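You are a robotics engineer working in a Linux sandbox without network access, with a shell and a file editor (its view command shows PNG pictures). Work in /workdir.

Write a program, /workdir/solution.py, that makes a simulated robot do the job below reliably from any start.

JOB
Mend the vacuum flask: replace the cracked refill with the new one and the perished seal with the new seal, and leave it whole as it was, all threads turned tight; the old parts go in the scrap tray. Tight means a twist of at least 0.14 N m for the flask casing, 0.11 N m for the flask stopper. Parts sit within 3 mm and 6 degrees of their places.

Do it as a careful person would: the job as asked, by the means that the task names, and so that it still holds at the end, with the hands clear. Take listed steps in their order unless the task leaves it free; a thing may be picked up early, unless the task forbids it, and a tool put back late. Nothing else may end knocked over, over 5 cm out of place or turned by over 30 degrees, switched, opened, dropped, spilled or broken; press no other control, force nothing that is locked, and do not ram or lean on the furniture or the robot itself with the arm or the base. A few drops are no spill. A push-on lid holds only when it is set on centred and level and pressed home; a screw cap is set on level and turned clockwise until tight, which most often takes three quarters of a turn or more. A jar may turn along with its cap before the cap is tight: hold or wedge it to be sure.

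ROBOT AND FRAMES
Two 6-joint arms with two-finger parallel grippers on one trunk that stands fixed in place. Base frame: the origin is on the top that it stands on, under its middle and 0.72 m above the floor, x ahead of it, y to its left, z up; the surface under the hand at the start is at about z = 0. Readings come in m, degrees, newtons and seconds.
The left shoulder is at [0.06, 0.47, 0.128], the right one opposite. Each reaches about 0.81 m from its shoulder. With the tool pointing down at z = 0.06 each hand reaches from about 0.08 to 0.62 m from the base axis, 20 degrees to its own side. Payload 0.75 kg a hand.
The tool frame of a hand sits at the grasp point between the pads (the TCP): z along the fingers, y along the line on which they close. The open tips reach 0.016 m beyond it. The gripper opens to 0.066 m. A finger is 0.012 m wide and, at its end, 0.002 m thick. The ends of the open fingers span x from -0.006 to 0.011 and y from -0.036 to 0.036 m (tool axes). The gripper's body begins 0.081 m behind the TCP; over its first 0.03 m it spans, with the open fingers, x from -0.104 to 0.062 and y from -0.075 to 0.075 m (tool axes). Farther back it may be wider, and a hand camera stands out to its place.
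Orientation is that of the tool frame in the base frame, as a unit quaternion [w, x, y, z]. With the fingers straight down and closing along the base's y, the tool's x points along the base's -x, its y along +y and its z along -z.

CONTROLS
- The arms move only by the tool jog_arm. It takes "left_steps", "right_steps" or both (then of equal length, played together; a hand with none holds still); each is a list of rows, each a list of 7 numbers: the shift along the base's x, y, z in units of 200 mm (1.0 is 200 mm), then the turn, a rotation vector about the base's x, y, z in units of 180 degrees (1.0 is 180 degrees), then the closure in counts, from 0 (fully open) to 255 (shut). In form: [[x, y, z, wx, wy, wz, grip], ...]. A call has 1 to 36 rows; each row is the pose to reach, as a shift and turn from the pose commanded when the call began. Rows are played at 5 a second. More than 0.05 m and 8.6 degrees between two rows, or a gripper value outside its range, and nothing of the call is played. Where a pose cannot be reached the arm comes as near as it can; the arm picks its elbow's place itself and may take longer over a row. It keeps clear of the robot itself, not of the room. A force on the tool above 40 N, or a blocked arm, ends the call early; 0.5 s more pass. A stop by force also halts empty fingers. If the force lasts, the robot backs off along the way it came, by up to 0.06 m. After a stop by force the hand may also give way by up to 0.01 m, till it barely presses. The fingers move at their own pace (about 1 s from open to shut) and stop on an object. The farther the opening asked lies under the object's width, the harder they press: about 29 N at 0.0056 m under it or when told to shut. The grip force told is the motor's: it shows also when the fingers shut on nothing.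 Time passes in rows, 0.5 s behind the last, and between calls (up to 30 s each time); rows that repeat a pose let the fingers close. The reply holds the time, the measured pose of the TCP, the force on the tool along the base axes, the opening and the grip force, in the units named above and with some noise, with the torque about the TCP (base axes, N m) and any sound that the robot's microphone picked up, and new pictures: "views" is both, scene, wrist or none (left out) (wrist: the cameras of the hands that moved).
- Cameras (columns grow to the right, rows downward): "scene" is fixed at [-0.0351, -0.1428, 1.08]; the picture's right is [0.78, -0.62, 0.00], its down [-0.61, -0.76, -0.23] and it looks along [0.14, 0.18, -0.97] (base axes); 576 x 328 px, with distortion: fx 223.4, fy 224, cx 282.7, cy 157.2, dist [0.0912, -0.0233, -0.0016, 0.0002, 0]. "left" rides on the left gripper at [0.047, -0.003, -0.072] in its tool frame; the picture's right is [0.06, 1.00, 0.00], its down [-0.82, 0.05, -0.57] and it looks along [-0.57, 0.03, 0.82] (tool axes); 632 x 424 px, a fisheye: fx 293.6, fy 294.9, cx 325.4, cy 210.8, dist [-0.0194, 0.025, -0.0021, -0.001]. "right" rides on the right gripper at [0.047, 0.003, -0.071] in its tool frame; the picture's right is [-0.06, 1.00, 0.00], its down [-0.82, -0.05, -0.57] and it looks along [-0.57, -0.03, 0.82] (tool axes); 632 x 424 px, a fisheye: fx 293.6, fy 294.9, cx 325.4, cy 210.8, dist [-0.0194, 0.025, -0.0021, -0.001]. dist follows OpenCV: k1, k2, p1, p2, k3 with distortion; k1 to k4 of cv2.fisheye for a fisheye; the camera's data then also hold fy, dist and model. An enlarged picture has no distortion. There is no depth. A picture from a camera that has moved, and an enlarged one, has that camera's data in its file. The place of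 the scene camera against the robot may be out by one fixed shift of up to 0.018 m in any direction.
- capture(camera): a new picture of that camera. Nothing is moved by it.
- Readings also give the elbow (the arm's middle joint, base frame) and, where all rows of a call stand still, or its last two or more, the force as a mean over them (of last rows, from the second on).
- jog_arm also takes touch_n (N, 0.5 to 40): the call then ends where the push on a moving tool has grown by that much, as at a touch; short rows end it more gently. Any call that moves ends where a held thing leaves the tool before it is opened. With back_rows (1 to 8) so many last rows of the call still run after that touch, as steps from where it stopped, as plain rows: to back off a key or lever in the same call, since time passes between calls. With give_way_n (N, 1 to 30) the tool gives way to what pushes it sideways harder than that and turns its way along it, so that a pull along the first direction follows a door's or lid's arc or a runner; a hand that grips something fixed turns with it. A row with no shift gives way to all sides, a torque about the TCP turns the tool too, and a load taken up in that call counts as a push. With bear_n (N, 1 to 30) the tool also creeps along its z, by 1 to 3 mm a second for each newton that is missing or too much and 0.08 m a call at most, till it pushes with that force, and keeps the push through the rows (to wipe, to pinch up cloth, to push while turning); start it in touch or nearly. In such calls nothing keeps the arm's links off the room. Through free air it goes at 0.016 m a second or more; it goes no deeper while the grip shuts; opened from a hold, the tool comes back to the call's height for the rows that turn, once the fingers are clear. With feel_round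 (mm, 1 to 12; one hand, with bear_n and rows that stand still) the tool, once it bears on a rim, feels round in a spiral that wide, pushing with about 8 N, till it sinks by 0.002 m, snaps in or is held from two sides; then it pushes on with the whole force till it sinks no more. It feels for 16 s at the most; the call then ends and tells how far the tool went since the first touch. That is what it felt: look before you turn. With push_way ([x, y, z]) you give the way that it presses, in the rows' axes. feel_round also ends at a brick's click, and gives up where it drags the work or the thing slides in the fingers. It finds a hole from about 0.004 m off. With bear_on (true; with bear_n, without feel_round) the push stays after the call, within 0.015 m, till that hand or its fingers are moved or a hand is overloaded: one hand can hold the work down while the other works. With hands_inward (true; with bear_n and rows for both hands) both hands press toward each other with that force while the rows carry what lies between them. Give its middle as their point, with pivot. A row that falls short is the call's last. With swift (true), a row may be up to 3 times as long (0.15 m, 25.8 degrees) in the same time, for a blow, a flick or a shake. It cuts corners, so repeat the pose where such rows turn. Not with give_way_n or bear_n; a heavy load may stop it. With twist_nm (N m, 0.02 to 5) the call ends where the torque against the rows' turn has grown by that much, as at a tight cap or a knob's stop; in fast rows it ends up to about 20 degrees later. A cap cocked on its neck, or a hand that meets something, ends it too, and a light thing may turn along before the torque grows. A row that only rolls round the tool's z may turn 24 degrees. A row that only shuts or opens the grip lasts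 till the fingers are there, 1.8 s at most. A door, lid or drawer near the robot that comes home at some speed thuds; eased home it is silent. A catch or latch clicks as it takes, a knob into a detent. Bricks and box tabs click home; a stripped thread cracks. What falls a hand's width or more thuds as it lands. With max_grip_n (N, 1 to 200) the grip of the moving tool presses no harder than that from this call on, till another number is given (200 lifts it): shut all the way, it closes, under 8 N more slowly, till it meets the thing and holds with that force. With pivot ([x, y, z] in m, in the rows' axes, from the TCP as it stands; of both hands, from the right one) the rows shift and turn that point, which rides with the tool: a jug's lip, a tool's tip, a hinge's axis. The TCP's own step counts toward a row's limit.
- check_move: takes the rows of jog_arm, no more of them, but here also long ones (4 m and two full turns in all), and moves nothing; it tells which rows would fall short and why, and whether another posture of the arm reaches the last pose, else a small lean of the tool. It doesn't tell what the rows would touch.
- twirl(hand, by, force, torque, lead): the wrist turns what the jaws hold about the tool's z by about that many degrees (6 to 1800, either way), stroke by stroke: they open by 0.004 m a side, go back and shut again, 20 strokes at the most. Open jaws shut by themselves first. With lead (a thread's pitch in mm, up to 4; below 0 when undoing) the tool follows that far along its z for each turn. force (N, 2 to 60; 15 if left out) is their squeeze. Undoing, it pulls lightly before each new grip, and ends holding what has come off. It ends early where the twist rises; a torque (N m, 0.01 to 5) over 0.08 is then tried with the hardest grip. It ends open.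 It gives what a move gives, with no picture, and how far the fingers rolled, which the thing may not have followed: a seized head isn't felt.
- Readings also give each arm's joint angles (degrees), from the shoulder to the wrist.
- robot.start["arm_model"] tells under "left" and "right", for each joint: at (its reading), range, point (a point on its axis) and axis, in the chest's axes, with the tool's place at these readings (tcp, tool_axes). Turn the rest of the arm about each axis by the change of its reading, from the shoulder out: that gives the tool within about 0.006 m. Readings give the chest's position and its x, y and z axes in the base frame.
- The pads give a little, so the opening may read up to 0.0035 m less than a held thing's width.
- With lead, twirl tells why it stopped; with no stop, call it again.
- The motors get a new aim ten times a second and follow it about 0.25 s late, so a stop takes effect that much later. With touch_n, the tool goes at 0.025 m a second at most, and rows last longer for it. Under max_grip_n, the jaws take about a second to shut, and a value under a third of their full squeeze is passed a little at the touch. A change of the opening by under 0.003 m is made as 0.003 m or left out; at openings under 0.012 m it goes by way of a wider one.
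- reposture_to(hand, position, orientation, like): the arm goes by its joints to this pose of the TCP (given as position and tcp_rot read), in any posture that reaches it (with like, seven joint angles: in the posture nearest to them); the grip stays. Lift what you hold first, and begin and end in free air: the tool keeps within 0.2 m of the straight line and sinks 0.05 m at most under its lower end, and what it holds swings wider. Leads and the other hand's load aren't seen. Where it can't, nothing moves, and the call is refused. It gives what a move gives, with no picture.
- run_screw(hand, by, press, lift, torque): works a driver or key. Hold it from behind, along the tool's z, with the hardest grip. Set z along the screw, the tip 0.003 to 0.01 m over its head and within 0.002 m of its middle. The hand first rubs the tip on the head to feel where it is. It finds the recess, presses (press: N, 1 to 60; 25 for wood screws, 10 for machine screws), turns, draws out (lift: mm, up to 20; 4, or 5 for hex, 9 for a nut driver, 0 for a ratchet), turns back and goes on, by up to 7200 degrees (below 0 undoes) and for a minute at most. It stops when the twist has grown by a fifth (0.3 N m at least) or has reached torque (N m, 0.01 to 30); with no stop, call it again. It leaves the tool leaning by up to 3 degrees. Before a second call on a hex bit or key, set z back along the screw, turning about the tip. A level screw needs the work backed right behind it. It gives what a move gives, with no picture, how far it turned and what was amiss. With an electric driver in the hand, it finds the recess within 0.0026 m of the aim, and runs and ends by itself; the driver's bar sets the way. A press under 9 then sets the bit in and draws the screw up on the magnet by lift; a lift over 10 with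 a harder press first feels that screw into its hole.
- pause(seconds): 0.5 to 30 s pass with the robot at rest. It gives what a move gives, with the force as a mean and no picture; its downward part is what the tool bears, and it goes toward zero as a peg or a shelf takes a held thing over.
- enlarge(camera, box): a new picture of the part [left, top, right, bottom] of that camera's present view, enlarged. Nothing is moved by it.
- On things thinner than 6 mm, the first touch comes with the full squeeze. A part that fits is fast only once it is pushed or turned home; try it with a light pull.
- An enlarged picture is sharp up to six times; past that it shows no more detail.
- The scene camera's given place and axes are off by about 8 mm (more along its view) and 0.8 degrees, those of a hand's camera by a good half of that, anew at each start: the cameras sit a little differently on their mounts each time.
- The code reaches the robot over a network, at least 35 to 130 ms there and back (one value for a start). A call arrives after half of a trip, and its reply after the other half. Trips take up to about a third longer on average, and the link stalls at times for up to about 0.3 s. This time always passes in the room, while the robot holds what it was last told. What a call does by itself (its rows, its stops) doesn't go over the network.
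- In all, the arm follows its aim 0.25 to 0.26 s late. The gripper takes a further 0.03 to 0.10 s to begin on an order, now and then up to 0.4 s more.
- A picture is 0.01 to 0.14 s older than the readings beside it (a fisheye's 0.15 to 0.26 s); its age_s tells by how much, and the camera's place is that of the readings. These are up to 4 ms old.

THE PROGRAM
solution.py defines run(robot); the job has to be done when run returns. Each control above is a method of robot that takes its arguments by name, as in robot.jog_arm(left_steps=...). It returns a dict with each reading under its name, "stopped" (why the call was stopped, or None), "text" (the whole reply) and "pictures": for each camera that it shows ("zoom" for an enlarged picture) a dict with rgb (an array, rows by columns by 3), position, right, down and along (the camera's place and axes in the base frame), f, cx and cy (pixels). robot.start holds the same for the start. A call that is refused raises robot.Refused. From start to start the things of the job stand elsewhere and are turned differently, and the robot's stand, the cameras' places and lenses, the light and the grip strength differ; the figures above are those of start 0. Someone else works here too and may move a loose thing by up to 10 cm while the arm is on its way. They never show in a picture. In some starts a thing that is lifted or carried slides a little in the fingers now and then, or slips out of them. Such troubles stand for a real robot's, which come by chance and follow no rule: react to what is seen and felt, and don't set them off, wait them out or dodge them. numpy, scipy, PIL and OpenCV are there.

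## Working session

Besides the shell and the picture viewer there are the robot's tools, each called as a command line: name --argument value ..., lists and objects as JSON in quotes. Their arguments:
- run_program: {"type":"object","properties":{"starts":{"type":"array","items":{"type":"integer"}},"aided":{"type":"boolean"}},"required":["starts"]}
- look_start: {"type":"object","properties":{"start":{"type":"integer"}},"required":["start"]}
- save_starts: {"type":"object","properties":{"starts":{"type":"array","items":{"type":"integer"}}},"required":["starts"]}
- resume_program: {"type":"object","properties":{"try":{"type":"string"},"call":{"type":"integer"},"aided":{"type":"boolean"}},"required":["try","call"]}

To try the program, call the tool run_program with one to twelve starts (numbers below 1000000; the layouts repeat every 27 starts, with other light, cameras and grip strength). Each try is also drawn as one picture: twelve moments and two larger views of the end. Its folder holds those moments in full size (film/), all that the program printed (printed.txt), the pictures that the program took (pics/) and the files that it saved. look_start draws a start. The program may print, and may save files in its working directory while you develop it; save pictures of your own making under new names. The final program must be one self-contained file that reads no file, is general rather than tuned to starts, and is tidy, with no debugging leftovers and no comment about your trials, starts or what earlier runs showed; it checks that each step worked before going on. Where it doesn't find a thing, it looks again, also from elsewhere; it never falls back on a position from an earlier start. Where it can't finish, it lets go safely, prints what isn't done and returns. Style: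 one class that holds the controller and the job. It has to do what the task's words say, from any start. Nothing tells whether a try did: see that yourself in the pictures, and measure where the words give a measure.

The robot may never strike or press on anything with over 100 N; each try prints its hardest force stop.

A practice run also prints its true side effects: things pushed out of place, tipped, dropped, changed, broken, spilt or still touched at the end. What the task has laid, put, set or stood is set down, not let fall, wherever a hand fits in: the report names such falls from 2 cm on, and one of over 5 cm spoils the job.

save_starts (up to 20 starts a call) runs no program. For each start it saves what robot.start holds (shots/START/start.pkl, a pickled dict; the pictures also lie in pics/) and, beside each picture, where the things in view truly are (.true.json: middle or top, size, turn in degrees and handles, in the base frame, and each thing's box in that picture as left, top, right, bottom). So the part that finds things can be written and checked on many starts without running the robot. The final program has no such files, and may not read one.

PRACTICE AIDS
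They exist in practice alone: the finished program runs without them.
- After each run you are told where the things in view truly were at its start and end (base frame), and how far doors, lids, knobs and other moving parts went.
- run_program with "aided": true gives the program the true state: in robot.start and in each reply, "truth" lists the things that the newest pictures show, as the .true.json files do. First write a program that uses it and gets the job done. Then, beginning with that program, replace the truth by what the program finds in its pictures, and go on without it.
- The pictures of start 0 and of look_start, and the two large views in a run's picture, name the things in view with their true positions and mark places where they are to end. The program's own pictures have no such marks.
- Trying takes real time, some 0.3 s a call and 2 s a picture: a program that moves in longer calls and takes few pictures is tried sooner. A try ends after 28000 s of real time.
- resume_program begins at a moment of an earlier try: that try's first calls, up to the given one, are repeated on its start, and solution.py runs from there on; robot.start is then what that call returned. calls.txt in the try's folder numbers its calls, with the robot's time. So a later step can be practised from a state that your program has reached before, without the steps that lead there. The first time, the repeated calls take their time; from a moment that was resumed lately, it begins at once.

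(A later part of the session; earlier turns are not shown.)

```bash
cd /workdir; cat src/e_ctrl.py
```

```text
class FlaskMender:
    """The controller of both arms, and the job."""

    def __init__(self, robot):
        self.robot = robot
        self.reading = dict(robot.start)
        # What is believed of both arms' errors and of the things' places, and the covariance of that.
        self.belief = np.zeros(24)
        self.doubt = np.diag(np.tile(ERROR_SIZE, 2) ** 2)
        self.belief, self.doubt = np.pad(self.belief, (0, 3 * len(THINGS))), np.pad(self.doubt, (0, 3 * len(THINGS)))
        self.hands = []
        for first, side in ((0, "left"), (12, "right")):
            self.hands.append(Record(
                side=side, slots=np.arange(first, first + 12), errors=self.belief[first:first + 12],
                tips_seen=(FINGERTIPS - CAMERA_AT[side]) @ CAMERA_AXES[side], lens=robot.start["pictures"][side],
                closure=OPEN, load=None, table_colour=None, last_look=np.zeros(6), slack=np.zeros(6)))
        self.things = []
        for first, (name, shape) in zip(range(24, len(self.belief), 3), THINGS):
            self.things.append(Record(name=name, shape=shape, slots=np.arange(first, first + 3),
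                                      place=self.belief[first:first + 3], standing=False))
        self.flask, self.casing, self.refill, self.seal, self.old_refill, self.old_seal = self.things
        self.overviews = []
        self.worker = self.holder = self.work = None
        self.tray = self.bare = self.clutter = self.off_table = None

    # ---- Readings and the model of the arms ----

    def call(self, control, **arguments):
        reply = getattr(self.robot, control)(**arguments)
        self.reading.update(reply)
        return reply

    @staticmethod
    def require(condition, complaint):
        if not condition:
            raise RuntimeError(complaint)

    def opening(self, hand):
        return self.reading[hand.side + "_opening"]

    def read_pose(self, hand):
        w, x, y, z = self.reading[hand.side + "_tcp_rot"]
        return np.array(self.reading[hand.side + "_position"]), Rotation.from_quat([x, y, z, w]).as_matrix()

    def joints(self, hand):
        """The joint angles as read, sharpened by the finer reading of the tool's pose."""
        told = np.radians(np.delete(self.reading[hand.side + "_joint angles"], 2))
        sharp = inverse(hand.side, *self.read_pose(hand), told[3])
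        return sharp if np.abs(sharp - told).max() < 0.03 else told

    def pose(self, hand, joints=None, errors=None):
        """Where the pinch point truly is, and the tool's true axes."""
        joints = self.joints(hand) if joints is None else joints
        errors = hand.errors if errors is None else errors
        tcp, axes = forward(hand.side, joints + errors[:6])[:2]
        return tcp + errors[6:9] + axes @ PINCH, axes

    def solve(self, hand, point, axes):
        """The joint readings that truly put the pinch point there; NaN where the arm can't."""
        joints = inverse(hand.side, point - axes @ PINCH - hand.errors[6:9], axes) - hand.errors[:6]
        within = ((joints > JOINT_LOW) & (joints < JOINT_HIGH)).all(-1, keepdims=True)
        return np.where(within, joints, np.nan)

    def camera(self, hand, joints, errors=None):
        errors = hand.errors if errors is None else errors
        point, axes = self.pose(hand, joints, errors)
        camera_axes = axes @ turned(errors[9:]) @ CAMERA_AXES[hand.side]
        return point + axes @ (FINGERTIPS - PINCH) - camera_axes @ hand.tips_seen, camera_axes

    def load_pose(self, hand):
        """The base and the axis of what the hand holds."""
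        point, axes = self.pose(hand)
        return point + axes @ hand.load.base, axes @ hand.load.axis

    def fresh_view(self, hand, picture):
        view = make_view(picture)
        view.hand, view.joints, view.opening, view.load = hand, self.joints(hand), self.opening(hand), hand.load
        return self.place_view(view)

    def place_view(self, view):
        """Gives a view the true place of its camera, and of the fingers, the load and the post in front of it."""
        hand = view.hand
        view.eye, view.axes = self.camera(hand, view.joints)
        point, axes = self.pose(hand, view.joints)
        corners = FINGER + FINGERTIPS - PINCH + [0, view.opening / 2, 0]
        shaft = SHAFT_FOOT + grid([-0.03, 0.03], [-0.03, 0.03]).reshape(-1, 1, 3) + np.outer([0.04, 0.6], SHAFT_WAY)
        solids = [point + (corners * [1, side, 1]) @ axes.T for side in (-1, 1)] + [shaft.reshape(-1, 3)]
        if view.load:
            ring = view.load.base + view.load.shape.radius * toward(np.arange(0, 360, 30))[:, :2] @ across(view.load.axis)
            solids.append(point + np.vstack([ring, ring + view.load.axis * view.load.shape.height]) @ axes.T)
        view.screens = [ConvexHull(solid).equations - [0, 0, 0, 0.0005] for solid in solids]
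        return view

    # ---- Plain moves ----

    def play(self, hand, poses, closure=None, **options):
        """Sets the fingers and takes the tool through poses (as read), one to a row; true if a twist ended that."""
        tcp, axes = self.read_pose(hand)
        poses = [pose for pair in zip([(tcp, axes), *poses], poses) for pose in poses_between(*pair, 0.048, 0.145)]
        if closure is not None:
            hand.closure, poses = closure, [(tcp, axes), *poses]
        postures = inverse(hand.side, *map(np.array, zip((tcp, axes), *poses)), self.joints(hand)[3])
        for change in np.nan_to_num(np.diff(postures, axis=0)):
            hand.slack = np.clip(hand.slack + change, -JOINT_PLAY, JOINT_PLAY)
        for first in range(0, len(poses), 36):
            part = poses[first:first + 36]
            rows = [[*((p - tcp) / 0.2).tolist(), *(turn_between(axes, a) / np.pi).tolist(), hand.closure] for p, a in part]
            stopped = self.call("jog_arm", **{hand.side + "_steps": rows}, views="none", **options)["stopped"]
            if stopped:
                self.require("torque grew" in stopped, stopped)
                return True
            tcp, axes = part[-1]
        return False

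    def nudge(self, hand, shift, turn=(0, 0, 0), step=0.02):
        """Shifts and turns the tool along a straight line; returns both as one vector."""
        tcp, axes = self.read_pose(hand)
        self.play(hand, poses_between((tcp, axes), (tcp + shift, turned(turn) @ axes), step, 0.12))
        return np.r_[shift, turn]

    def glide(self, hand, point, axes, step=0.02):
        """Heads straight for a true pose. A joint that turns back is asked for its play on top."""
        now = self.joints(hand)
        change = inverse(hand.side, point - axes @ PINCH - hand.errors[6:9], axes, now[3]) - hand.errors[:6] - now
        self.require(np.isfinite(change).all(), f"the {hand.side} hand can't reach its aim")
        change += (np.sign(change) * JOINT_PLAY - hand.slack) * np.minimum(1, np.abs(change) / np.radians(0.15)) ** 2
        (tcp, start), (aim, end) = forward(hand.side, now)[:2], forward(hand.side, now + change)[:2]
        return self.nudge(hand, aim - tcp, turn_between(start, end), step)

    def settle(self, hand, point, axes, within=0.001):
        """Goes to a true pose nearby and works off what the soft joints leave over."""
        for _ in range(6):
            now, now_axes = self.pose(hand)
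            if np.linalg.norm((point - now) * [1, 1, 0.6]) < within and np.linalg.norm(turn_between(now_axes, axes)) < 6 * within + 0.003:
                return
            self.glide(hand, point, axes)

    def go_straight(self, hand, point, axes, within=0.001, step=0.02):
        """A straight way in short stretches, each of which corrects the last one's drift."""
        start = self.pose(hand)[0]
        count = int(np.linalg.norm(point - start) / step) + 1
        for k in range(1, count + 1):
            self.glide(hand, start + (point - start) * k / count, axes, step / 3)
        self.settle(hand, point, axes, within)

    def rise(self, hand, height):
        """Takes the pinch straight up to a height, unless it is there already."""
        point, axes = self.pose(hand)
        if point[2] < height - 0.004:
            self.go_straight(hand, np.r_[point[:2], height], axes, 0.004, 0.03)

    def push_down(self, hand, point, axes, force=4, step=0.003):
        """Lowers the pinch toward a point; true if it bears on something with that force first. It then eases off."""
        free, stalls, strain = 3.0, 0, np.zeros(6)
        while self.pose(hand)[0][2] > point[2] + 0.0005:
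            height = self.pose(hand)[0][2]
            if stalls < 2:
                strain += self.glide(hand, np.r_[point[:2], height - step], axes)
            else:
                strain += self.nudge(hand, -0.0025 * UP)
            push = self.reading[hand.side + "_ft_force"][2]
            if height - self.pose(hand)[0][2] > step / 2 and push < free + 4:
                free, stalls, strain = push, 0, np.zeros(6)
                continue
            stalls += 1
            if stalls > 1 and (push - free > force or push > 32 or stalls > 5 + force / 1.5):
                self.nudge(hand, -0.8 * strain[:3], -0.8 * strain[3:], 0.005)
                return True
        return False

    def lean_down(self, hand):
        """Leans lightly on a standing thing that the hand holds, as the joints might else creep and lift it."""
        for _ in range(7):
            if self.reading[hand.side + "_ft_force"][2] < 4:
                self.nudge(hand, -0.003 * UP)

    def grip(self, hand, width, force=200):
        """Opens the fingers to a width or, with none, shuts them on what is between them."""
        self.play(hand, [self.read_pose(hand)], closure_for(width), max_grip_n=force)

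    def roll(self, hand, degrees, **options):
        """Grips hard and turns the last joint alone, anticlockwise above zero; true if a twist ended that."""
        tcp, axes = self.read_pose(hand)
        angles = np.radians(np.r_[np.linspace(0, degrees, int(abs(degrees) / 6) + 2)[1:], degrees])
        return self.play(hand, [(tcp, axes @ about(2, -angle)) for angle in angles], SHUT, max_grip_n=200, **options)

    # ---- Keeping clear ----

    def balls(self, hand, joints, load=None):
        """Balls (x, y, z, radius) that cover the hand, its load and, last of all, nine for the arm."""
        tcp, axes, elbow, wrist = forward(hand.side, joints + hand.errors[:6])
        finger = FINGER_BALLS + [0, WIDEST / 2, 0, 0]
        local = np.vstack([finger, finger * [1, -1, 1, 1], HAND_BALLS] + ([] if load is None else [load.balls]))
        middles = [tcp[..., None, :] + np.einsum("...ij,kj->...ki", axes, local[:, :3])]
        for start, end, shares in ((wrist, elbow, [0.15, 0.3, 0.45, 0.6, 0.8]), (elbow, SHOULDER[hand.side], [0, 0.2, 0.4, 0.6])):
            middles.append(start[..., None, :] + (end - start)[..., None, :] * np.array(shares)[:, None])
        middles = np.concatenate(middles, -2) + hand.errors[6:9]
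        radii = np.r_[local[:, 3], [0.04] * 5, [0.055] * 4]
        return np.concatenate([middles, np.broadcast_to(radii[:, None], middles.shape[:-1] + (1,))], -1)

    def room_at(self, points, ignore=(), clutter=True):
        """The distance of points from the post, the tray, the job's things and whatever else stands there."""
        gaps = [gap_to_cylinder(points, SHAFT_FOOT, POST_RADIUS, POST_HEIGHT),
                np.linalg.norm(np.cross(points - SHAFT_FOOT, SHAFT_WAY), axis=-1) - SHAFT_RADIUS]
        gaps += [gap_to_cylinder(points, thing.place, thing.shape.radius, thing.place[2] + thing.shape.height)
                 for thing in self.things if thing.standing and thing.name not in [other.name for other in ignore]]
        if self.tray is not None:
            gaps.append(gap_to_prism(gap_to_tray(self.tray, points), points, TRAY_RIM))
        if self.clutter is not None and clutter:
            gaps.append(gap_to_prism(on_map(self.clutter, points), points, CLUTTER_HEIGHT))
        return np.min(gaps, 0)

    def clearance(self, hand, joints, ignore=(), load=None, others=None, table=False):
        """The least gap round the arm in each of these postures; -1 for one that it can't take.

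        others are the balls of the other arm; left out, that arm counts where it now is.
        """
        balls = self.balls(hand, joints, load)
        middles, radii = balls[..., :3], balls[..., 3]
        gaps = self.room_at(middles, ignore)
        for side, shoulder in SHOULDER.items():
            part = slice(0, -9 if side == hand.side else None)
            for radius, height in ((0.105, 0.02), (0.062, 0.17)):
                gaps[..., part] = np.minimum(gaps[..., part], gap_to_cylinder(middles[..., part, :], shoulder, radius, height))
        other = self.hands[hand is self.hands[0]]
        others = self.balls(other, self.joints(other), other.load) if others is None else others
        if len(others):
            gaps_between = cdist(np.nan_to_num(middles).reshape(-1, 3), others[:, :3]) - others[:, 3]
            gaps = np.minimum(gaps, gaps_between.min(1).reshape(gaps.shape))
        if table:
            gaps = np.minimum(gaps, middles[..., 2] + 0.016)
        return np.nan_to_num((gaps - radii).min(-1), nan=-1.0)

    def plan_route(self, hand, goal, ignore=()):
        """Corners (joint angles) of a short, low way to the goal that keeps well clear of everything."""
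        start = self.joints(hand)
        ends, end_axes = self.pose(hand, np.array([start, goal]))
        middle, middle_axes = self.pose(hand, (start + goal) / 2)
        detours = grid(*[[0, -0.06, 0.06, -0.13, 0.13]] * 2).reshape(-1, 3)
        routes = []
        for level in (0, 0.05, 0.1, 0.15, 0.19, 0.23, 0.27, 0.3, 0.33):
            raised = np.vstack([ends, middle + detours])
            raised[:, 2] = np.maximum(raised[:, 2], level)
            corners = self.solve(hand, raised, np.concatenate([end_axes, [middle_axes] * len(detours)]))
            corners[:2] = np.where(np.isnan(corners[:2]), [start, goal], corners[:2])
            routes += [[start, corners[0], via, corners[1], goal]
                       for via in [corners[:2].mean(0), *corners[2:]] if not np.isnan(via).any()]
        routes = np.array(routes)
        legs = np.diff(routes, axis=1)
        postures = routes[:, :-1, None] + legs[:, :, None] * np.linspace(0.05, 1, 12)[:, None]
        gaps = self.clearance(hand, postures, ignore, hand.load, table=True)
        lengths = np.linalg.norm(legs * [1, 1, 1, 0.5, 0.5, 0.2], axis=-1)
        tight = 8 * risk_of(gaps)
        cost = lengths.sum(1) + (tight.mean(2) * (lengths + 0.1)).sum(1) + 0.3 * tight.max((1, 2))
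        heights = self.pose(hand, routes[:, 1:4])[0][..., 2].mean(1)
        # A load travels low, where a slip does least harm; an empty hand passes over whatever may have been moved.
        cost += 8 * heights if hand.load else 60 * np.maximum(0.23 - heights, 0) * max(0, np.linalg.norm((ends[1] - ends[0])[:2]) - 0.06)
        best = cost.argmin()
        return routes[best], gaps[best].min()

    def postures_along(self, hand, corners):
        """Joint angles along a route, one set for each row."""
        postures, pace = [], 0.02 if hand.load else 0.04
        for start, end in zip(corners[:-1], corners[1:]):
            tcps, turns = forward(hand.side, np.linspace(start, end, 41))[:2]
            shift = np.linalg.norm(np.diff(tcps, axis=0), axis=1).max()
            turn = max(np.linalg.norm(turn_between(a, b)) for a, b in zip(turns[:-1], turns[1:]))
            count = int(np.ceil(max(40 * shift / pace, 40 * turn / 0.13, np.abs(end - start).max() / 0.15) - 0.02))
            postures += list(np.linspace(start, end, count + 1)[1:])
        return postures

    def travel(self, hand, point, axes, ignore=()):
        """Takes the hand through free air to a true pose."""
        goal = self.solve(hand, point, axes)
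        self.require(np.isfinite(goal).all(), f"the {hand.side} hand can't reach its aim")
        postures = self.postures_along(hand, self.plan_route(hand, goal, ignore)[0])
        postures = [posture for posture in postures[:-1] if abs(posture[4]) > 0.1] + postures[-1:]
        while postures:
            bend = self.joints(hand)[4]
            stretch = list(takewhile(lambda posture: posture[4] * bend > 0, postures))
            if stretch:
                self.play(hand, [forward(hand.side, posture)[:2] for posture in stretch])
            del postures[:len(stretch) or self.cross_over(hand, postures)]

    def cross_over(self, hand, postures):
        """Rows can't take the wrist through straight, so the arm goes by its joints; tells how many postures on."""
        for count, posture in enumerate(postures[:6], 1):
            tcp, axes = forward(hand.side, posture)[:2]
            x, y, z, w = Rotation.from_matrix(axes).as_quat()
            try:
                reply = self.call("reposture_to", hand=hand.side, position=tcp.tolist(), orientation=[w, x, y, z],
                                  like=np.insert(np.degrees(posture), 2, 0).tolist())
            except self.robot.Refused:
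                continue
            self.require(not reply["stopped"], reply["stopped"])
            return count
        raise RuntimeError(f"the {hand.side} arm finds no way to turn its wrist over")

    # ---- Looking ----

    def close_up(self, hand, points, margin=0.012):
        """An enlarged picture round these points."""
        self.call("pause", seconds=0.5)
        lens = self.fresh_view(hand, hand.lens)
        pixels = project(lens, (points[:, None] + margin * np.vstack([np.eye(3), -np.eye(3)])).reshape(-1, 3))
        size = np.array(lens.rgb.shape[1::-1])
        box = np.r_[np.clip(pixels.min(0), 0, size - 40), np.clip(pixels.max(0), 40, size)]
        picture = self.call("enlarge", camera=hand.side, box=[int(edge) for edge in box])["pictures"]["zoom"]
        return self.fresh_view(hand, picture)

    def find_own_fingers(self, hand):
        """Learns how the camera sits on the hand."""
        view = make_view(self.call("enlarge", camera=hand.side, box=[130, 60, 520, 320])["pictures"]["zoom"])
        view.eye, view.axes = CAMERA_AT[hand.side], CAMERA_AXES[hand.side]
        tips, share = find_fingertips(view, self.opening(hand))
        if share > 0.5:
            hand.tips_seen = (tips - view.eye) @ view.axes
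        return share > 0.5

    def put(self, thing, place, spread=0.005):
        """Notes that a thing now stands at about this place."""
        thing.place[:], thing.standing = place, True
        self.doubt[thing.slots] = self.doubt[:, thing.slots] = 0
        self.doubt[thing.slots, thing.slots] = np.array([spread, spread, 0.0003]) ** 2

    def inspect(self, view, thing):
        """Fits an upright thing to a view; if it is there, its place and the arm's errors are corrected by that."""
        hand, top = view.hand, thing.place + UP * thing.shape.height
        self.place_view(view)
        moved, hand.last_look = np.abs(view.joints - hand.last_look).max(), view.joints
        self.doubt[hand.slots, hand.slots] += ERROR_DRIFT ** 2 * min(1.0, 0.05 + moved)
        effect = np.zeros((6, len(self.belief)))
        effect[:3, thing.slots] = np.eye(3)
        for slot, change in zip(hand.slots, 1e-4 * np.eye(12)):
            eye, axes = self.camera(hand, view.joints, hand.errors + change)
            turn = turn_between(view.axes, axes)
            effect[:, slot] = -1e4 * np.r_[eye - view.eye + np.cross(turn, top - view.eye), turn]
        expected = effect @ self.doubt @ effect.T
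        found = match(view, thing.shape, thing.place, UP, expected + loosely(0.001, 0.3))
        self.debug_fit(view, thing, found)
        if found.share < 0.6:
            return False
        miss = np.r_[found.top - top, np.cross(UP, found.axis)[:2]]
        weight = np.linalg.inv((expected + found.doubt * (1 + (4 * (1 - found.share)) ** 4))[:5, :5])
        surprise = miss @ weight @ miss
        self.debug_surprise(surprise)
        if surprise > 25:
            return False
        gain = self.doubt @ effect[:5].T @ weight
        self.belief += gain @ miss
        self.doubt -= gain @ effect[:5] @ self.doubt
        self.doubt = (self.doubt + self.doubt.T) / 2
        return True

    def shows(self, view, thing):
        """How much of a thing's outline lies free in a view."""
        points = outline(Record(**{**vars(view), "screens": []}), thing.shape, thing.place, UP)[0]
        ends = thing.place + np.outer([0, thing.shape.height], UP)
        if len(points) < 20 or not in_sight(Record(**{**vars(view), "screens": []}), ends).all():
            return 0.0
        rays = points[:, None] + (view.eye - points)[:, None] * np.linspace(0.02, 0.9, 30)[:, None]
        return float((in_sight(view, points) & (self.room_at(rays, [thing], False).min(1) > 0)).mean())

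    def study(self, thing, views):
        """Inspects a thing in those views that show it well; tells in how many it was found."""
        good = [view for view in views if self.shows(view, thing) > 0.7]
        count = sum(self.inspect(view, thing) for view in sorted(good, key=lambda view: unit(view.eye - thing.place)[2]))
        for view in views:
            self.place_view(view)
        return count

    def locate(self, thing, views):
        """Searches the views for a thing: of the likeliest places it takes the one that most views confirm."""
        thing.standing = False
        points = map_points(0.01)
        allowed = (self.room_at(points) > 0.5 * thing.shape.radius) & (ring_mean(self.bare, 0.035, 0.06) > 0.4)
        reach = np.min([np.linalg.norm((points - shoulder)[..., :2], axis=-1) for shoulder in SHOULDER.values()], 0)
        allowed &= (reach > 0.11) & (reach < 0.6)
        before, best = (self.belief.copy(), self.doubt.copy()), (0, None, None)
        for place, merit in peaks(likeness(views, thing.shape) * allowed, 3):
            self.debug_peak(thing, place, merit)
            if merit > 0.06:
                self.put(thing, place, 0.004 if self.flask.standing else 0.02)
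                best = max(best, (merit * self.study(thing, views), self.belief.copy(), self.doubt.copy()), key=lambda tried: tried[0])
                self.belief[:], self.doubt[:] = before
        thing.standing = best[0] > 0
        if thing.standing:
            self.belief[:], self.doubt[:] = best[1:]
        for view in views:
            self.place_view(view)
        return thing.standing

    def map_bare_table(self):
        bare = sum(from_above(view, "table", 0.0)[0] > 0.5 for view in self.overviews) > 0
        patches = cv2.connectedComponents((ring_mean(bare, 0, 0.012) > 0.9).astype(np.uint8))[1]
        self.bare = ring_mean(patches == 1 + np.bincount(patches.ravel(), minlength=2)[1:].argmax(), 0, 0.012) > 0.02

    def behind_flask(self):
        """The cells of the map that the overviews would show, were the flask not in the way."""
        hidden, shown = np.zeros((2,) + MAP_SHAPE, bool)
        points = map_points()
        for view in self.overviews if self.flask.standing else ():
            rays = points + (view.eye - points) * np.linspace(0, FLASK.height / view.eye[2], 8)[:, None, None, None]
            seen, blocked = from_above(view, "table", 0.0)[1], apart(rays, self.flask.place).min(0) < FLASK.radius + 0.015
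            hidden, shown = hidden | seen & blocked, shown | seen & ~blocked
        return hidden & ~shown

    def map_table(self):
        """Maps where the table has been seen bare; whatever else stands on it is kept clear of."""
        self.map_bare_table()
        bare = self.bare
        table = np.zeros(MAP_SHAPE, np.uint8)
        cv2.fillConvexPoly(table, cv2.convexHull(cv2.findNonZero(bare.astype(np.uint8))), 1)
        self.off_table = MAP_CELL * cv2.distanceTransform(table, cv2.DIST_L2, 5)
        self.tray = self.clutter = None
        self.tray = find_tray(self.overviews, self.off_table > 0.05)
        points = map_points()
        known = (self.room_at(points) < 0.02) | self.behind_flask()
        for shoulder in SHOULDER.values():
            known |= (np.abs(points - shoulder + [0.04, 0, 0])[..., :2] < [0.16, 0.125]).all(-1)
        unknown = (self.off_table > 0) & ~bare & ~known
        unknown = ring_mean(ring_mean(unknown, 0, 0.032) > 0.97, 0, 0.045) * unknown > 0.01
        self.clutter = MAP_CELL * cv2.distanceTransform((~unknown).astype(np.uint8), cv2.DIST_L2, 5)

    def take_stock(self):
        """Finds everything in the overviews taken so far."""
        middle = grid(np.arange(0, 0.25, 0.01), np.arange(-0.35, 0.35, 0.01))
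        for hand in self.hands:
            hand.table_colour = np.median(np.vstack([sample(view.rgb, project(view, middle))[in_sight(view, middle)]
                                                     for view in self.overviews if view.hand is hand]), 0)
        self.map_bare_table()
        self.locate(self.flask, self.overviews)
        self.map_table()
        self.locate(self.seal, self.overviews)
        self.locate(self.refill, self.overviews)

    def measure(self, hand, thing):
        """Looks closely at a standing thing; true if it is where it is expected, and its place is then exact."""
        ends = thing.place + np.outer([0, thing.shape.height], UP)
        view = self.close_up(hand, ends, thing.shape.radius + 0.01)
        if self.inspect(view, thing):
            return True
        before = self.belief.copy(), self.doubt.copy()
        self.put(thing, thing.place, 0.008)
        self.doubt[hand.slots, hand.slots] += (0.4 * ERROR_SIZE) ** 2
        if self.inspect(view, thing):
            return True
        self.belief[:], self.doubt[:] = before
        return False

    def sight_load(self, viewer, carrier, length):
        """Looks at the lower end of a held part to learn how it sits in the fingers; true if it was seen."""
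        load, (base, axis) = carrier.load, self.load_pose(carrier)
        view = self.close_up(viewer, base + np.outer([-0.008, length], axis), load.shape.radius + 0.008)
        if viewer is carrier:
            view.screens.pop()
        for spread in (0.002, 0.006):
            found = match(view, load.shape, *self.load_pose(carrier), loosely(spread, 700 * spread))
            self.debug_load(view, carrier, found)
            if found.share > 0.65:
                self.hold(carrier, load.thing, found.base, found.axis, square=viewer is carrier)
                return True
        return False

    def casing_height(self):
        """How high over the base of the held foot the holder's camera shows the red of the casing to begin."""
        view = self.close_up(self.holder, self.held_foot() + np.outer([0.01, 0.05], UP), 0.035)
        base, heights = self.held_foot(), np.arange(0.012, 0.05, 0.0001)
        wall = base + CASING.radius * toward(bearing_of(view.eye - base) + np.arange(-30, 31, 3))[:, None] + np.outer(heights, UP)
        red, green, _ = np.moveaxis(sample(view.rgb.astype(np.float32), project(view, wall)), -1, 0)
        redness = np.median(red - green, 0)
        return heights[np.cumsum(max(0.4 * redness.max(), 8) - redness).argmax()]

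    def casing_middle(self):
        """Where the worker, with its fingers round the casing on the foot, sees its axis at the height of the grip."""
        base = self.flask.place + 0.027 * UP
        view = self.close_up(self.worker, base + np.outer([0, CASING.grip], UP), CASING.radius + 0.008)
        found = match(view, CASING, base, UP, loosely(0.003, 1.5))
        self.debug_middle(view, found)
        base, axis = (found.base, found.axis) if found.share > 0.6 else (base, UP)
        return base + axis * (FLASK.grip - base[2])

    def overview(self, hand):
        self.call("pause", seconds=0.5)
        return self.fresh_view(hand, self.call("capture", camera=hand.side)["pictures"][hand.side])

    def survey(self, hand, stations):
        """Takes a picture from each station that the hand is free to go to."""
        mirror, views = 1 if hand.side == "left" else -1, []
        for x, y, bearing, dip in stations:
            pose = np.array([x, y * mirror, SAFE_HEIGHT]), attitude(bearing * mirror, dip)
            if self.clearance(hand, self.solve(hand, *pose)) > 0.01:
                self.travel(hand, *pose)
                views.append(self.overview(hand))
        return views

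    def search(self, hand, thing):
        """Looks for a thing that is not where it was: from round its last place, then from farther off."""
        print(f"Looking for the {thing.name}.")
        self.rise(hand, thing.shape.height + 0.04)
        thing.standing, views = False, []
        bearings = bearing_of(thing.place - SHOULDER[hand.side]) + np.arange(-120, 121, 15)
        points, axes = thing.place * [1, 1, 0] + SAFE_HEIGHT * UP - 0.1 * toward(bearings), attitude(bearings)
        risks = self.risk(hand, points, axes) + 0.001 * np.abs(bearings - bearings.mean())
        while len(views) < 3 and risks.min() < 1:
            best = risks.argmin()
            self.travel(hand, points[best], axes[best])
            views.append(self.overview(hand))
            risks[np.abs(bearings - bearings[best]) < 50] = np.inf
        for stations in ([], STATIONS, MORE_STATIONS):
            views += self.survey(hand, stations)
            if views and self.locate(thing, views):
                return
        raise RuntimeError(f"the {thing.name} can't be found")
```

```bash
cd /workdir; cat src/f_plan.py
```

```text
    # ---- Planning ----

    def risk(self, hand, points, axes, **options):
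        """The risk of poses: that of their least clearance, and more for awkward postures."""
        joints = self.solve(hand, points, axes)
        near_limit = np.maximum(1 - np.minimum(joints - JOINT_LOW, JOINT_HIGH - joints).min(-1) / 0.1, 0)
        straight_wrist = np.maximum(1 - np.abs(joints[..., 4]) / 0.26, 0)
        risk = risk_of(self.clearance(hand, joints, **options)) + near_limit ** 2 + 10 * straight_wrist ** 2
        return np.nan_to_num(risk, nan=1e6)

    @staticmethod
    def way_in(thing, axes):
        """The places of the pinch for a first look at a standing thing, for a close one, and for the grip."""
        shape = thing.shape
        grip = thing.place + UP * shape.grip + axes @ shape.aside
        over = grip + UP * (shape.height - shape.grip + shape.aside[2] + HOVER)
        return over + 0.015 * UP + shape.stand_back * np.cross(UP, axes[..., 1]), over, grip

    def plan_pick(self, hand, thing, dips=(90,), ignore=(), others=None):
        """The attitude in which the hand best looks at a thing from above and takes it, with its risk."""
        offsets, slopes = np.array([(offset, dip) for dip in dips for offset in
                                    (range(-180, 180, 10) if dip == 90 else range(-30, 31, 10))]).T
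        bearings = bearing_of(thing.place - SHOULDER[hand.side]) + offsets
        axes = attitude(bearings, slopes)
        risks = self.risk(hand, np.stack(self.way_in(thing, axes)), axes, ignore=[thing, *ignore], others=others).max(0)
        best = np.argmin(risks + 4e-4 * np.abs(offsets) + 0.01 * (90 - slopes))
        return Record(axes=axes[best], dip=slopes[best], risk=risks[best] + 0.01 * (max(dips) - slopes[best]))

    def reach_of(self, hand, points):
        return apart(points, SHOULDER[hand.side])

    def free_spots(self, thing):
        """Places on the table where a thing can stand."""
        spots, radius = map_points()[::6, ::6].reshape(-1, 3), thing.shape.radius
        return spots[(on_map(self.off_table, spots) > radius + 0.015) & (self.room_at(spots + 0.005 * UP, [thing]) > radius + 0.025)]

    def poses_at_work(self, spot, bearing):
        """Per hand, the places of the pinch and the attitudes that the work on a spot takes."""
        holds = [(spot + UP * hold.height + toward(bearing) * (hold.past - back), attitude(bearing, hold.dip))
                 for hold in (FOOT_HOLD, REFILL_HOLD) for back in (0, 0.05)]
        turns = [(spot + UP * height + 0 * toward(bearing), attitude(bearing + 180 + roll))
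                 for height, roll in ((FLASK.grip, -STROKE / 2), (FLASK.grip, STROKE / 2), (FLASK.grip, 0), (LIFTED, 0))]
        return [(hand, *map(np.array, zip(*poses))) for hand, poses in ((self.holder, holds), (self.worker, turns))]

    def waiting_risks(self, work):
        """By name, for the parts that wait on the table: the risk that they are in the way or hard to take in their turn."""
        holder, worker = (self.balls(hand, self.solve(hand, points, axes))
                          for hand, points, axes in self.poses_at_work(work.spot, work.bearing))
        reserved = np.vstack([*holder, *worker])
        waiting = [thing for thing in (self.refill, self.seal, self.casing) if thing.standing]
        return {thing.name: self.plan_pick(self.worker, thing, ignore=waiting[:k], others=holder[0]).risk + risk_of(
                    (gap_to_cylinder(reserved[:, :3], thing.place, thing.shape.radius, thing.shape.height) - reserved[:, 3]).min())
                for k, thing in enumerate(waiting)}

    def choose_work_spot(self):
        """Where the flask is best worked on, and from which bearing the holder comes."""
        start = self.flask.place.copy()
        spots = self.free_spots(self.flask)
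        spots = np.vstack([start, spots[(self.reach_of(self.worker, spots) < 0.45) & (self.reach_of(self.holder, spots) < 0.76)]])
        offsets = np.arange(-37.5, 38, 7.5)
        bearings = bearing_of(spots - SHOULDER[self.holder.side])[:, None] + offsets
        poses = self.poses_at_work(spots[:, None], bearings)
        cleared, as_it_is = (sum(self.risk(*pose, ignore=ignore, others=[]).max(0) for pose in poses)
                             for ignore in (self.things, [self.flask]))
        carrying = np.r_[0, 0.4 * MOVING_RISK + 0.3 * np.linalg.norm(spots[1:] - start, axis=1)]
        cleared += carrying[:, None] + 0.004 * np.abs(offsets)
        least = np.minimum(as_it_is + carrying[:, None] + 0.004 * np.abs(offsets), cleared + MOVING_RISK)
        best = Record(risk=np.inf)
        for k in np.argsort(least.min(1))[:250]:
            if least[k].min() >= best.risk:
                break
            work = Record(spot=spots[k], bearing=bearings[k, least[k].argmin()], risk=cleared[k, least[k].argmin()])
            self.flask.place[:] = work.spot
            risks = self.waiting_risks(work)
            work.risk += sum(min(risks[thing.name], self.moving_risk(thing)) for thing in (self.refill, self.seal))
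            best = min(best, work, key=lambda choice: choice.risk)
        self.flask.place[:] = start
        return best

    def moving_risk(self, thing):
        return MOVING_RISK + self.plan_pick(self.worker, thing, ANY_DIP, others=[]).risk

    def choose_spot(self, hand, thing, near, dip, rate, good=0.0):
        """The nearest free spot for a thing whose risk, for the hand and by the given rating, is about good."""
        spots, before = self.free_spots(thing), (thing.place.copy(), thing.standing)
        spots = spots[self.reach_of(hand, spots) < (0.55 if dip == 90 else 0.7)]
        best, thing.standing = Record(risk=np.inf), True
        for spot in spots[np.argsort(np.linalg.norm(spots - near, axis=1))][:600]:
            thing.place[:] = spot
            plan = self.plan_pick(hand, thing, [dip])
            if plan.risk < best.risk - 0.03:
                plan.risk, plan.spot = plan.risk + rate(), spot
                best = plan if plan.risk < best.risk - 0.03 else best
            if best.risk < good + 0.06:
                break
        thing.place[:], thing.standing = before
        return best

    def plan_tray(self, aside, turn, dip):
        """The holder's best attitude over a spot so far beside the tray's long axis, about so far turned from it."""
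        spot = self.tray.place + aside * toward(self.tray.bearing + 90) + TRAY_FLOOR * UP
        offsets = np.array([0, 8, -8, 16, -16] * 2)
        axes = attitude(self.tray.bearing + turn + offsets + np.repeat([0, 180], 5), dip)
        risks = self.risk(self.holder, spot + 0.05 * UP + np.zeros((10, 3)), axes, others=[]) + 0.01 * np.abs(offsets)
        return Record(spot=spot, axes=axes[risks.argmin()], risk=risks.min())
```

```bash
cd /workdir; cat src/g_skills.py
```

```text
    # ---- Handling ----

    def hold(self, hand, thing, base, axis=UP, shape=None, square=False):
        """Notes that the hand carries a part whose base is there; the pads square up one that hangs between them."""
        shape, (point, axes) = shape or thing.shape, self.pose(hand)
        base, axis = (base - point) @ axes, axis @ axes
        if square and not shape.aside.any():
            base, axis = base * [1, 0, 1], unit(axis * [1, 0, 1])
        end = min(shape.radius, shape.height / 2)
        middles = base + np.outer(np.linspace(end, shape.height - end, 5), axis) + PINCH
        hand.load = Record(thing=thing, shape=shape, base=base, axis=axis,
                           balls=np.column_stack([middles, [shape.radius] * 5]))

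    def check_load(self, hand):
        """Makes sure that the load is still there, and sees whether it has slid in the fingers."""
        self.require(self.feels(hand, hand.load.shape), f"the {hand.load.thing.name} has slipped from the fingers")
        self.sight_load(hand, hand, hand.load.shape.grip)

    def feels(self, hand, shape):
        """Whether the fingers are shut on something as wide as this part."""
        return hand.closure == SHUT and shape.widths[0] < self.opening(hand) < shape.widths[1]

    def carries(self, hand, thing):
        return hand.load is not None and hand.load.thing is thing

    def held_foot(self):
        return self.load_pose(self.holder)[0]

    def upright(self, hand, base, axes):
        """The hand's pose, in about this attitude, that has the load upright with its base at a place."""
        axes = turned(np.cross(axes @ hand.load.axis, UP)) @ axes
        return base - axes @ hand.load.base, axes

    def at_work(self, roll=0):
        """The worker's attitude over the work spot, clear of the holder."""
        return attitude(self.work.bearing + 180 + roll)

    def park(self, hand):
        mirror = 1 if hand.side == "left" else -1
        self.travel(hand, np.array([0.22, 0.4 * mirror, SAFE_HEIGHT]), attitude(-90 * mirror))

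    def find(self, hand, thing, axes=None):
        """Brings the hand over a standing thing and measures its place; one that is not there is searched for."""
        for _ in range(3):
            if thing.standing:
                facing = self.plan_pick(hand, thing, ANY_DIP).axes if axes is None else axes
                self.travel(hand, self.way_in(thing, facing)[0], facing)
                if self.measure(hand, thing):
                    return
            self.search(hand, thing)
        raise RuntimeError(f"the {thing.name} can't be made out")

    def reach_round(self, hand, thing, axes):
        """Takes the open fingers from over a thing that was just found down to where they grip it."""
        self.travel(hand, self.way_in(thing, axes)[0], axes)
        self.settle(hand, self.way_in(thing, axes)[1], axes, 0.0015)
        self.require(self.measure(hand, thing), f"the {thing.name} is no longer in its place")
        self.grip(hand, thing.shape.gape)
        self.settle(hand, self.way_in(thing, axes)[1], axes)
        self.go_straight(hand, self.way_in(thing, axes)[2], axes, step=0.01 if thing.shape.aside.any() else 0.02)

    def pick(self, hand, thing, dips=(90,)):
        """Takes a thing that was just found from above and lifts it a little; tells the dip of the fingers."""
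        plan = self.plan_pick(hand, thing, dips)
        self.require(plan.risk < 6, f"there is no room to take the {thing.name}")
        self.reach_round(hand, thing, plan.axes)
        self.grip(hand, 0, thing.shape.squeeze)
        self.require(self.feels(hand, thing.shape), f"the fingers missed the {thing.name}")
        self.hold(hand, thing, thing.place, square=True)
        thing.standing = False
        self.rise(hand, self.pose(hand)[0][2] + 0.02)
        return plan.dip

    def withdraw(self, hand, height):
        """Takes open fingers up to a height; from round a wide part they first step aside, so as not to brush it."""
        point, axes = self.pose(hand)
        if any(thing.standing and thing.shape.stand_back and apart(point, thing.place) < 0.012
               and point[2] < thing.shape.height for thing in self.things):
            self.go_straight(hand, point + 0.024 * np.cross(UP, axes[:, 1]) + 0.008 * UP, axes, 0.004, 0.03)
        self.rise(hand, height)

    def let_go(self, hand, width=None):
        """Opens the fingers and takes them up clear of the load."""
        load, (base, axis) = hand.load, self.load_pose(hand)
        self.grip(hand, width or load.shape.gape)
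        hand.load = None
        self.withdraw(hand, base[2] + load.shape.height * max(axis[2], 0) + 0.025 + 0.05 * np.hypot(*axis[:2]))
        self.grip(hand, WIDEST)

    def set_down(self, hand, plan):
        """Carries the load to the planned spot and stands it there."""
        thing = hand.load.thing
        point, axes = self.upright(hand, plan.spot, plan.axes)
        self.travel(hand, point + 0.025 * UP, axes)
        self.check_load(hand)
        bears = self.push_down(hand, *self.upright(hand, plan.spot - 0.006 * UP, plan.axes))
        self.require(bears and self.feels(hand, hand.load.shape), f"the {thing.name} didn't meet the table")
        self.put(thing, self.load_pose(hand)[0] * [1, 1, 0], 0.003)
        self.let_go(hand)

    def put_aside(self, dip=90, good=0.0):
        """The worker stands its load where it is out of the way and easily taken again."""
        hand = self.worker
        self.set_down(hand, self.choose_spot(hand, hand.load.thing, self.load_pose(hand)[0] * [1, 1, 0], dip,
                                             lambda: sum(self.waiting_risks(self.work).values()), good))

    def fetch(self, thing):
        """The worker takes a waiting part from straight above; one that stands badly for that is moved first."""
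        hand = self.worker
        if not self.carries(hand, thing):
            self.find(hand, thing)
            if self.plan_pick(hand, thing).risk > self.plan_pick(hand, thing, ANY_DIP).risk + 2 * MOVING_RISK:
                self.put_aside(self.pick(hand, thing, ANY_DIP))
                self.find(hand, thing)
            self.pick(hand, thing)

    def take_from_side(self, hold, thing):
        """The holder looks at what stands on the work spot, comes in level and grips a part of it."""
        hand, flask, way = self.holder, self.flask, toward(self.work.bearing)
        axes = attitude(self.work.bearing, hold.dip)
        if self.carries(hand, thing):
            return
        self.back_out()
        self.travel(hand, flask.place + UP * (hold.height + 0.035) - 0.075 * way, axes)
        self.require(self.measure(hand, flask), "the flask is no longer in its place")
        self.settle(hand, flask.place + UP * (hold.height + 0.006) - 0.045 * way, axes, 0.0015)
        self.require(self.measure(hand, flask), "the flask is no longer in its place")
        self.go_straight(hand, flask.place + UP * hold.height + hold.past * way, axes)
        self.grip(hand, 0, hold.shape.squeeze)
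        self.require(self.feels(hand, hold.shape), f"the holder missed the {thing.name}")
        self.lean_down(hand)
        if flask.shape is FOOT:
            self.measure(hand, flask)
        self.hold(hand, thing, flask.place + UP * hold.base, shape=hold.shape)
        self.work.rest = self.joints(hand)

    def back_out(self):
        """If the holder is at the flask, it opens and leaves the way it came."""
        hand = self.holder
        point, axes = self.pose(hand)
        if apart(point, self.flask.place) < 0.04 and point[2] < 0.1:
            self.grip(hand, WIDEST)
            hand.load = None
            self.go_straight(hand, point - 0.065 * toward(self.work.bearing) + 0.025 * UP, axes, 0.004, 0.03)

    def swing_back(self, way):
        """With the worker's fingers open round the casing, the holder rights the foot and the worker swings back."""
        hand, flask = self.worker, self.flask
        self.grip(hand, WIDEST)
        if apart(self.pose(hand)[0], flask.place) > 0.012 or self.pose(hand)[0][2] > FLASK.grip + 0.025:
            self.find(hand, flask, self.at_work())
            self.reach_round(hand, flask, self.at_work())
        if np.linalg.norm(self.pose(self.holder, self.work.rest)[0] - self.pose(self.holder)[0]) > 0.0025:
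            self.glide(self.holder, *self.pose(self.holder, self.work.rest))
            self.lean_down(self.holder)
        self.settle(hand, self.casing_middle(), self.at_work(-way * STROKE / 2), 0.0015)

    def stroke(self, way, **options):
        """One turn of the worker's wrist on the casing: way 1 undoes it, -1 does it up; true if a twist ended it."""
        self.swing_back(way)
        twisted = self.roll(self.worker, way * STROKE, **options)
        self.require(self.feels(self.worker, CASING) and self.feels(self.holder, FOOT), "a hand has lost the flask")
        return twisted

    def nip_up(self):
        """Turns the casing on in small steps; true once it stands against its stop."""
        hand, twists = self.worker, [0.0]
        self.swing_back(-1)
        while len(twists) < 32 and (len(twists) < 10 or max(twists[-3:]) > TIGHT):
            self.roll(hand, -2 if twists[-1] < HOME_TWIST else 0)
            twists.append(self.reading[hand.side + "_wrist_torque"][2])
            if np.mean(twists[-2:]) > HOME_TWIST - 0.02 or sum(twist > 1.6 * TIGHT for twist in twists) > 14:
                self.debug_twists(twists)
                self.roll(hand, 2)
                print(f"The casing is tight at {twists[-1]:.2f} N m.")
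                return True
        self.debug_twists(twists)
        return False

    def lower_on_foot(self, seat, axes):
        """Lowers the worker's load from just over the held foot to its seat, steered by the holder's camera."""
        hand, name = self.worker, self.worker.load.thing.name
        for offset in (0, 0.001, -0.001, 0.002, -0.002):
            miss = offset * toward(self.work.bearing)
            for height in (0.052, 0.044):
                self.settle(hand, *self.upright(hand, self.held_foot() + miss + UP * height, axes))
                self.require(self.sight_load(self.holder, hand, 0.045), f"the {name} can't be seen over the foot")
            self.push_down(hand, *self.upright(hand, self.held_foot() + miss + UP * (seat - 0.004), axes), force=6)
            if self.load_pose(hand)[0][2] - self.held_foot()[2] < seat + 0.0025:
                return
            self.rise(hand, self.pose(hand)[0][2] + 0.012)
        raise RuntimeError(f"the {name} doesn't go home on the foot")

    def press_top(self, width, force, roll=0):
        """Presses on top of the flask with the fingertips; tells how much higher than it should it stands then."""
        hand, top, axes = self.worker, self.flask.place + UP * self.flask.shape.height, self.at_work(roll)
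        self.grip(hand, width)
        self.settle(hand, top + 0.01 * UP, axes)
        self.push_down(hand, top - 0.006 * UP, axes, force)
        proud = self.pose(hand)[0][2] - top[2]
        self.rise(hand, top[2] + HOVER)
        self.grip(hand, WIDEST)
        return proud

    def look_at_tray(self):
        """Finds the tray anew in a picture of the holder; tells how far it is from where it was thought to be."""
        before = self.tray
        found = find_tray([self.overview(self.holder)], apart(map_points(), before.place) < 0.13)
        self.debug_tray(found)
        if found.merit > 0.1:
            found.bearing += 180 * round((before.bearing - found.bearing) / 180)
            self.tray = found
        return apart(self.tray.place, before.place)

    def lay_in_tray(self, aside, turn, dip):
        """The holder lays its load on the floor of the tray."""
        hand, load = self.holder, self.holder.load
        for _ in range(3):
            plan = self.plan_tray(aside, turn, dip)
            axis = plan.axes @ load.axis
            middle = plan.spot + UP * (load.shape.height / 2 * abs(axis[2]) + load.shape.radius * np.hypot(*axis[:2]))
            point = middle - axis * load.shape.height / 2 - plan.axes @ load.base
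            self.travel(hand, point + 0.08 * UP, plan.axes)
            if self.look_at_tray() < 0.01:
                break
        self.settle(hand, point + 0.045 * UP, plan.axes, 0.002)
        bears = self.push_down(hand, point - 0.008 * UP, plan.axes, step=0.005)
        self.require(bears and self.feels(hand, load.shape) and self.pose(hand)[0][2] < point[2] + 0.016,
                     f"the {load.thing.name} didn't meet the floor of the tray")
        self.let_go(hand, min(load.shape.gape, 2 * load.shape.radius + 0.012))

    # ---- The job ----

    def look_around(self):
        for hand in self.hands:
            self.rise(hand, SAFE_HEIGHT - 0.02)
            self.find_own_fingers(hand)
            self.park(hand)
        for stations in (STATIONS, MORE_STATIONS):
            for hand in self.hands:
                self.overviews += self.survey(hand, stations)
                self.park(hand)
            self.take_stock()
            missing = [thing.name for thing in (self.flask, self.refill, self.seal) if not thing.standing]
            missing += ["scrap tray"] * int(self.tray.merit < 0.1)
            if not missing:
                break
        self.require(not missing, "not found: " + ", ".join(missing))
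        self.holder, self.worker = sorted(self.hands, key=lambda hand: self.reach_of(hand, self.tray.place))

    def grip_flask(self):
        """Stands the flask where both hands can work on it, and the spare parts out of their way, and takes hold of it."""
        hand, flask = self.worker, self.flask
        self.find(hand, flask)
        self.work = self.choose_work_spot()
        if apart(self.work.spot, flask.place) > 0.005:
            dip = self.pick(hand, flask, ANY_DIP)
            flask.place[:] = self.work.spot
            self.set_down(hand, Record(**vars(self.plan_pick(hand, flask, [dip])), spot=self.work.spot))
        for thing in (self.refill, self.seal):
            if self.waiting_risks(self.work)[thing.name] > self.moving_risk(thing):
                self.find(hand, thing)
                self.put_aside(self.pick(hand, thing, ANY_DIP))
        self.find(hand, flask, self.at_work())
        self.require(apart(flask.place, self.work.spot) < 0.015, "the flask is not on the work spot")
        self.take_from_side(FOOT_HOLD, flask)
        self.work.closed = self.casing_height()

    def unscrew_casing(self):
        """Turns the casing off stroke by stroke, till a light pull lifts it from the foot."""
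        hand, flask = self.worker, self.flask
        for _ in range(24):
            self.stroke(1)
            if self.casing_height() > self.work.closed + 0.004:
                self.nudge(hand, UP * 0.018, step=0.004)
                if self.casing_height() > self.work.closed + 0.0105:
                    self.hold(hand, self.casing, self.pose(hand)[0] - UP * (FLASK.grip - THREAD_START), square=True)
                    flask.shape = SEALED
                    self.put(flask, flask.place, 0.003)
                    self.lean_down(self.holder)
                    return
                self.nudge(hand, -UP * 0.018, step=0.004)
        raise RuntimeError("the casing doesn't come off")

    def park_casing(self):
        hand = self.worker
        if apart(self.pose(hand)[0], self.flask.place) < 0.02:
            self.go_straight(hand, self.flask.place + UP * LIFTED, self.at_work(STROKE / 2), 0.004)
        if self.carries(hand, self.casing):
            self.put_aside(good=sum(self.waiting_risks(self.work).values()))

    def pull_old_seal(self):
        """The holder keeps the old refill down while the worker pulls the seal off its neck."""
        hand, flask, axes = self.worker, self.flask, self.at_work()
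        self.find(hand, flask, axes)
        self.take_from_side(REFILL_HOLD, self.old_refill)
        self.reach_round(hand, flask, axes)
        self.grip(hand, 0)
        self.require(self.feels(hand, OLD_SEAL), "the fingers missed the perished seal")
        point, (held, held_axes) = self.pose(hand)[0], self.pose(self.holder)
        for _ in range(14):
            self.glide(self.holder, held - 0.002 * UP, held_axes)
            self.glide(hand, point + 0.007 * UP, axes)
            pulled = (self.pose(hand)[0] - point - self.pose(self.holder)[0] + held)[2]
            if pulled > 0.0045:
                break
        self.settle(self.holder, held, held_axes, 0.002)
        self.require(pulled > 0.0045, "the perished seal doesn't come off")
        self.go_straight(hand, point + 0.025 * UP, axes, 0.003)
        self.hold(hand, self.old_seal, flask.place + UP * SEAL_SEAT + self.pose(hand)[0] - point)
        self.check_load(hand)
        flask.shape = UNSEALED

    def scrap_old_refill(self):
        hand, flask = self.holder, self.flask
        if flask.shape is UNSEALED:
            self.travel(self.worker, flask.place + UP * 0.215 + 0.13 * toward(self.work.bearing), self.at_work())
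            self.take_from_side(REFILL_HOLD, self.old_refill)
            self.rise(hand, REFILL_HOLD.height + 0.045)
            flask.shape = FOOT
        self.tray = find_tray([self.place_view(view) for view in self.overviews if view.hand is hand],
                              apart(map_points(), self.tray.place) < 0.03)
        self.work.side = min((1, -1), key=lambda side: self.plan_tray(0.02 * side, 0, 100).risk
                             + self.plan_tray(-0.037 * side, 90, 90).risk)
        self.require(self.carries(hand, self.old_refill), "the cracked refill has slipped from the fingers")
        self.lay_in_tray(0.02 * self.work.side, 0, 100)

    def scrap_old_seal(self):
        """The worker stands the old seal where the holder can take it, and the holder lays it in the tray."""
        hand, seal = self.holder, self.old_seal
        if self.carries(self.worker, seal):
            self.set_down(self.worker, self.choose_spot(self.worker, seal, self.flask.place, 90,
                                                        lambda: self.plan_pick(hand, seal, ANY_DIP[:3], others=[]).risk))
        self.park(self.worker)
        if not self.carries(hand, seal):
            self.find(hand, seal)
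            self.work.dip = self.pick(hand, seal, ANY_DIP)
        self.lay_in_tray(-0.037 * self.work.side, 90, self.work.dip)

    def fit_new_refill(self):
        hand, flask = self.worker, self.flask
        if not self.carries(self.holder, flask):
            self.find(hand, flask)
            self.park(hand)
            self.take_from_side(FOOT_HOLD, flask)
        self.fetch(self.refill)
        self.travel(hand, *self.upright(hand, flask.place + UP * 0.06, self.at_work()))
        self.check_load(hand)
        self.lower_on_foot(SOCKET_FLOOR, self.at_work())
        self.let_go(hand)
        flask.shape = UNSEALED
        self.put(flask, flask.place, 0.002)
        self.require(self.measure(hand, flask), "the new refill doesn't stand in the foot")

    def fit_new_seal(self):
        hand, flask = self.worker, self.flask
        if flask.shape is UNSEALED:
            if not self.carries(hand, self.seal):
                self.find(hand, flask, self.at_work())
                self.settle(hand, self.way_in(flask, self.at_work())[1], self.at_work(), 0.0015)
                self.measure(hand, flask)
            self.fetch(self.seal)
            self.travel(hand, *self.upright(hand, flask.place + UP * 0.18, self.at_work()))
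            self.check_load(hand)
            self.settle(hand, *self.upright(hand, flask.place + UP * 0.164, self.at_work()))
            self.push_down(hand, *self.upright(hand, flask.place + UP * SEAL_SEAT, self.at_work()))
            self.require(self.feels(hand, NEW_SEAL) and self.load_pose(hand)[0][2] < SEAL_SEAT + 0.007,
                         "the new seal doesn't go onto the neck")
            self.let_go(hand)
            flask.shape = SEALED
        self.require(any(self.press_top(0.029, force, roll) < 0.0013 for force, roll in ((17, 0), (27, 30), (27, -30))),
                     "the new seal doesn't go home")
        self.put(flask, flask.place, 0.002)
        self.find(hand, flask, self.at_work())

    def put_casing_on(self):
        hand, flask, axes = self.worker, self.flask, self.at_work(STROKE / 2)
        self.fetch(self.casing)
        self.travel(hand, *self.upright(hand, flask.place + UP * 0.185, axes))
        self.check_load(hand)
        self.settle(hand, *self.upright(hand, flask.place + UP * 0.178, axes))
        self.require(not self.push_down(hand, *self.upright(hand, flask.place + UP * 0.14, axes), step=0.006),
                     "the casing meets the seal")
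        self.go_straight(hand, *self.upright(hand, flask.place + UP * 0.06, axes), 0.002)
        self.lower_on_foot(THREAD_START, axes)
        self.nudge(hand, -0.003 * UP)
        self.roll(hand, -STROKE)
        self.put(flask, self.load_pose(hand)[0] * [1, 1, 0], 0.001)
        flask.shape, hand.load = FLASK, None

    def tighten_casing(self):
        """Turns the casing down till the twist rises, and then in small steps against its stop."""
        self.require(any(self.stroke(-1, twist_nm=0.2) and self.nip_up() for _ in range(20)), "the casing doesn't get tight")
        self.require(self.casing_height() < self.work.closed + 0.0018, "the casing is tight but not home")

    def finish(self):
        """Checks that the flask stands whole with its cup home, and takes the hands clear."""
        hand, flask = self.worker, self.flask
        self.grip(hand, WIDEST)
        self.withdraw(hand, FLASK.height + HOVER)
        self.put(flask, flask.place, 0.003)
        self.find(hand, flask, self.at_work())
        self.require(self.press_top(0.03, 12) < 0.002, "the cup stands proud")
        self.back_out()
        self.put(flask, flask.place, 0.003)
        self.find(hand, flask, self.at_work())
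        for hand in (self.worker, self.holder):
            self.park(hand)

    def recover(self):
        """After a step went wrong: notes what has left the fingers and takes empty hands up and clear."""
        self.call("pause", seconds=1.0)
        for hand in self.hands:
            if hand.load and not self.feels(hand, hand.load.shape):
                thing = hand.load.thing
                print(f"The {thing.name} has left the {hand.side} hand.")
                thing.place[:], thing.standing, hand.load = self.load_pose(hand)[0] * [1, 1, 0], thing is self.flask and hand is self.holder, None
            if not hand.load:
                if hand is self.holder and self.work:
                    self.back_out()
                self.grip(hand, WIDEST if self.opening(hand) > 0.03 else 0.022)
                self.withdraw(hand, FLASK.height + 0.03)
                self.grip(hand, WIDEST)

    def attempt(self, step):
        """Runs a step, again if it fails; true once it has worked."""
        for _ in range(4):
            try:
                step()
                return True
            except (RuntimeError, self.robot.Refused) as trouble:
                print(f"{step.__name__}: {trouble}")
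                self.debug_trouble()
                self.recover()
        return False

    def mend(self):
        steps = [self.look_around, self.grip_flask, self.unscrew_casing, self.park_casing, self.pull_old_seal,
                 self.scrap_old_refill, self.scrap_old_seal, self.fit_new_refill, self.fit_new_seal,
                 self.put_casing_on, self.tighten_casing, self.finish]
        while steps and self.attempt(steps[0]):
            steps.pop(0)
        print("Not done: " + ", ".join(step.__name__ for step in steps) if steps else "The flask is mended.")
```

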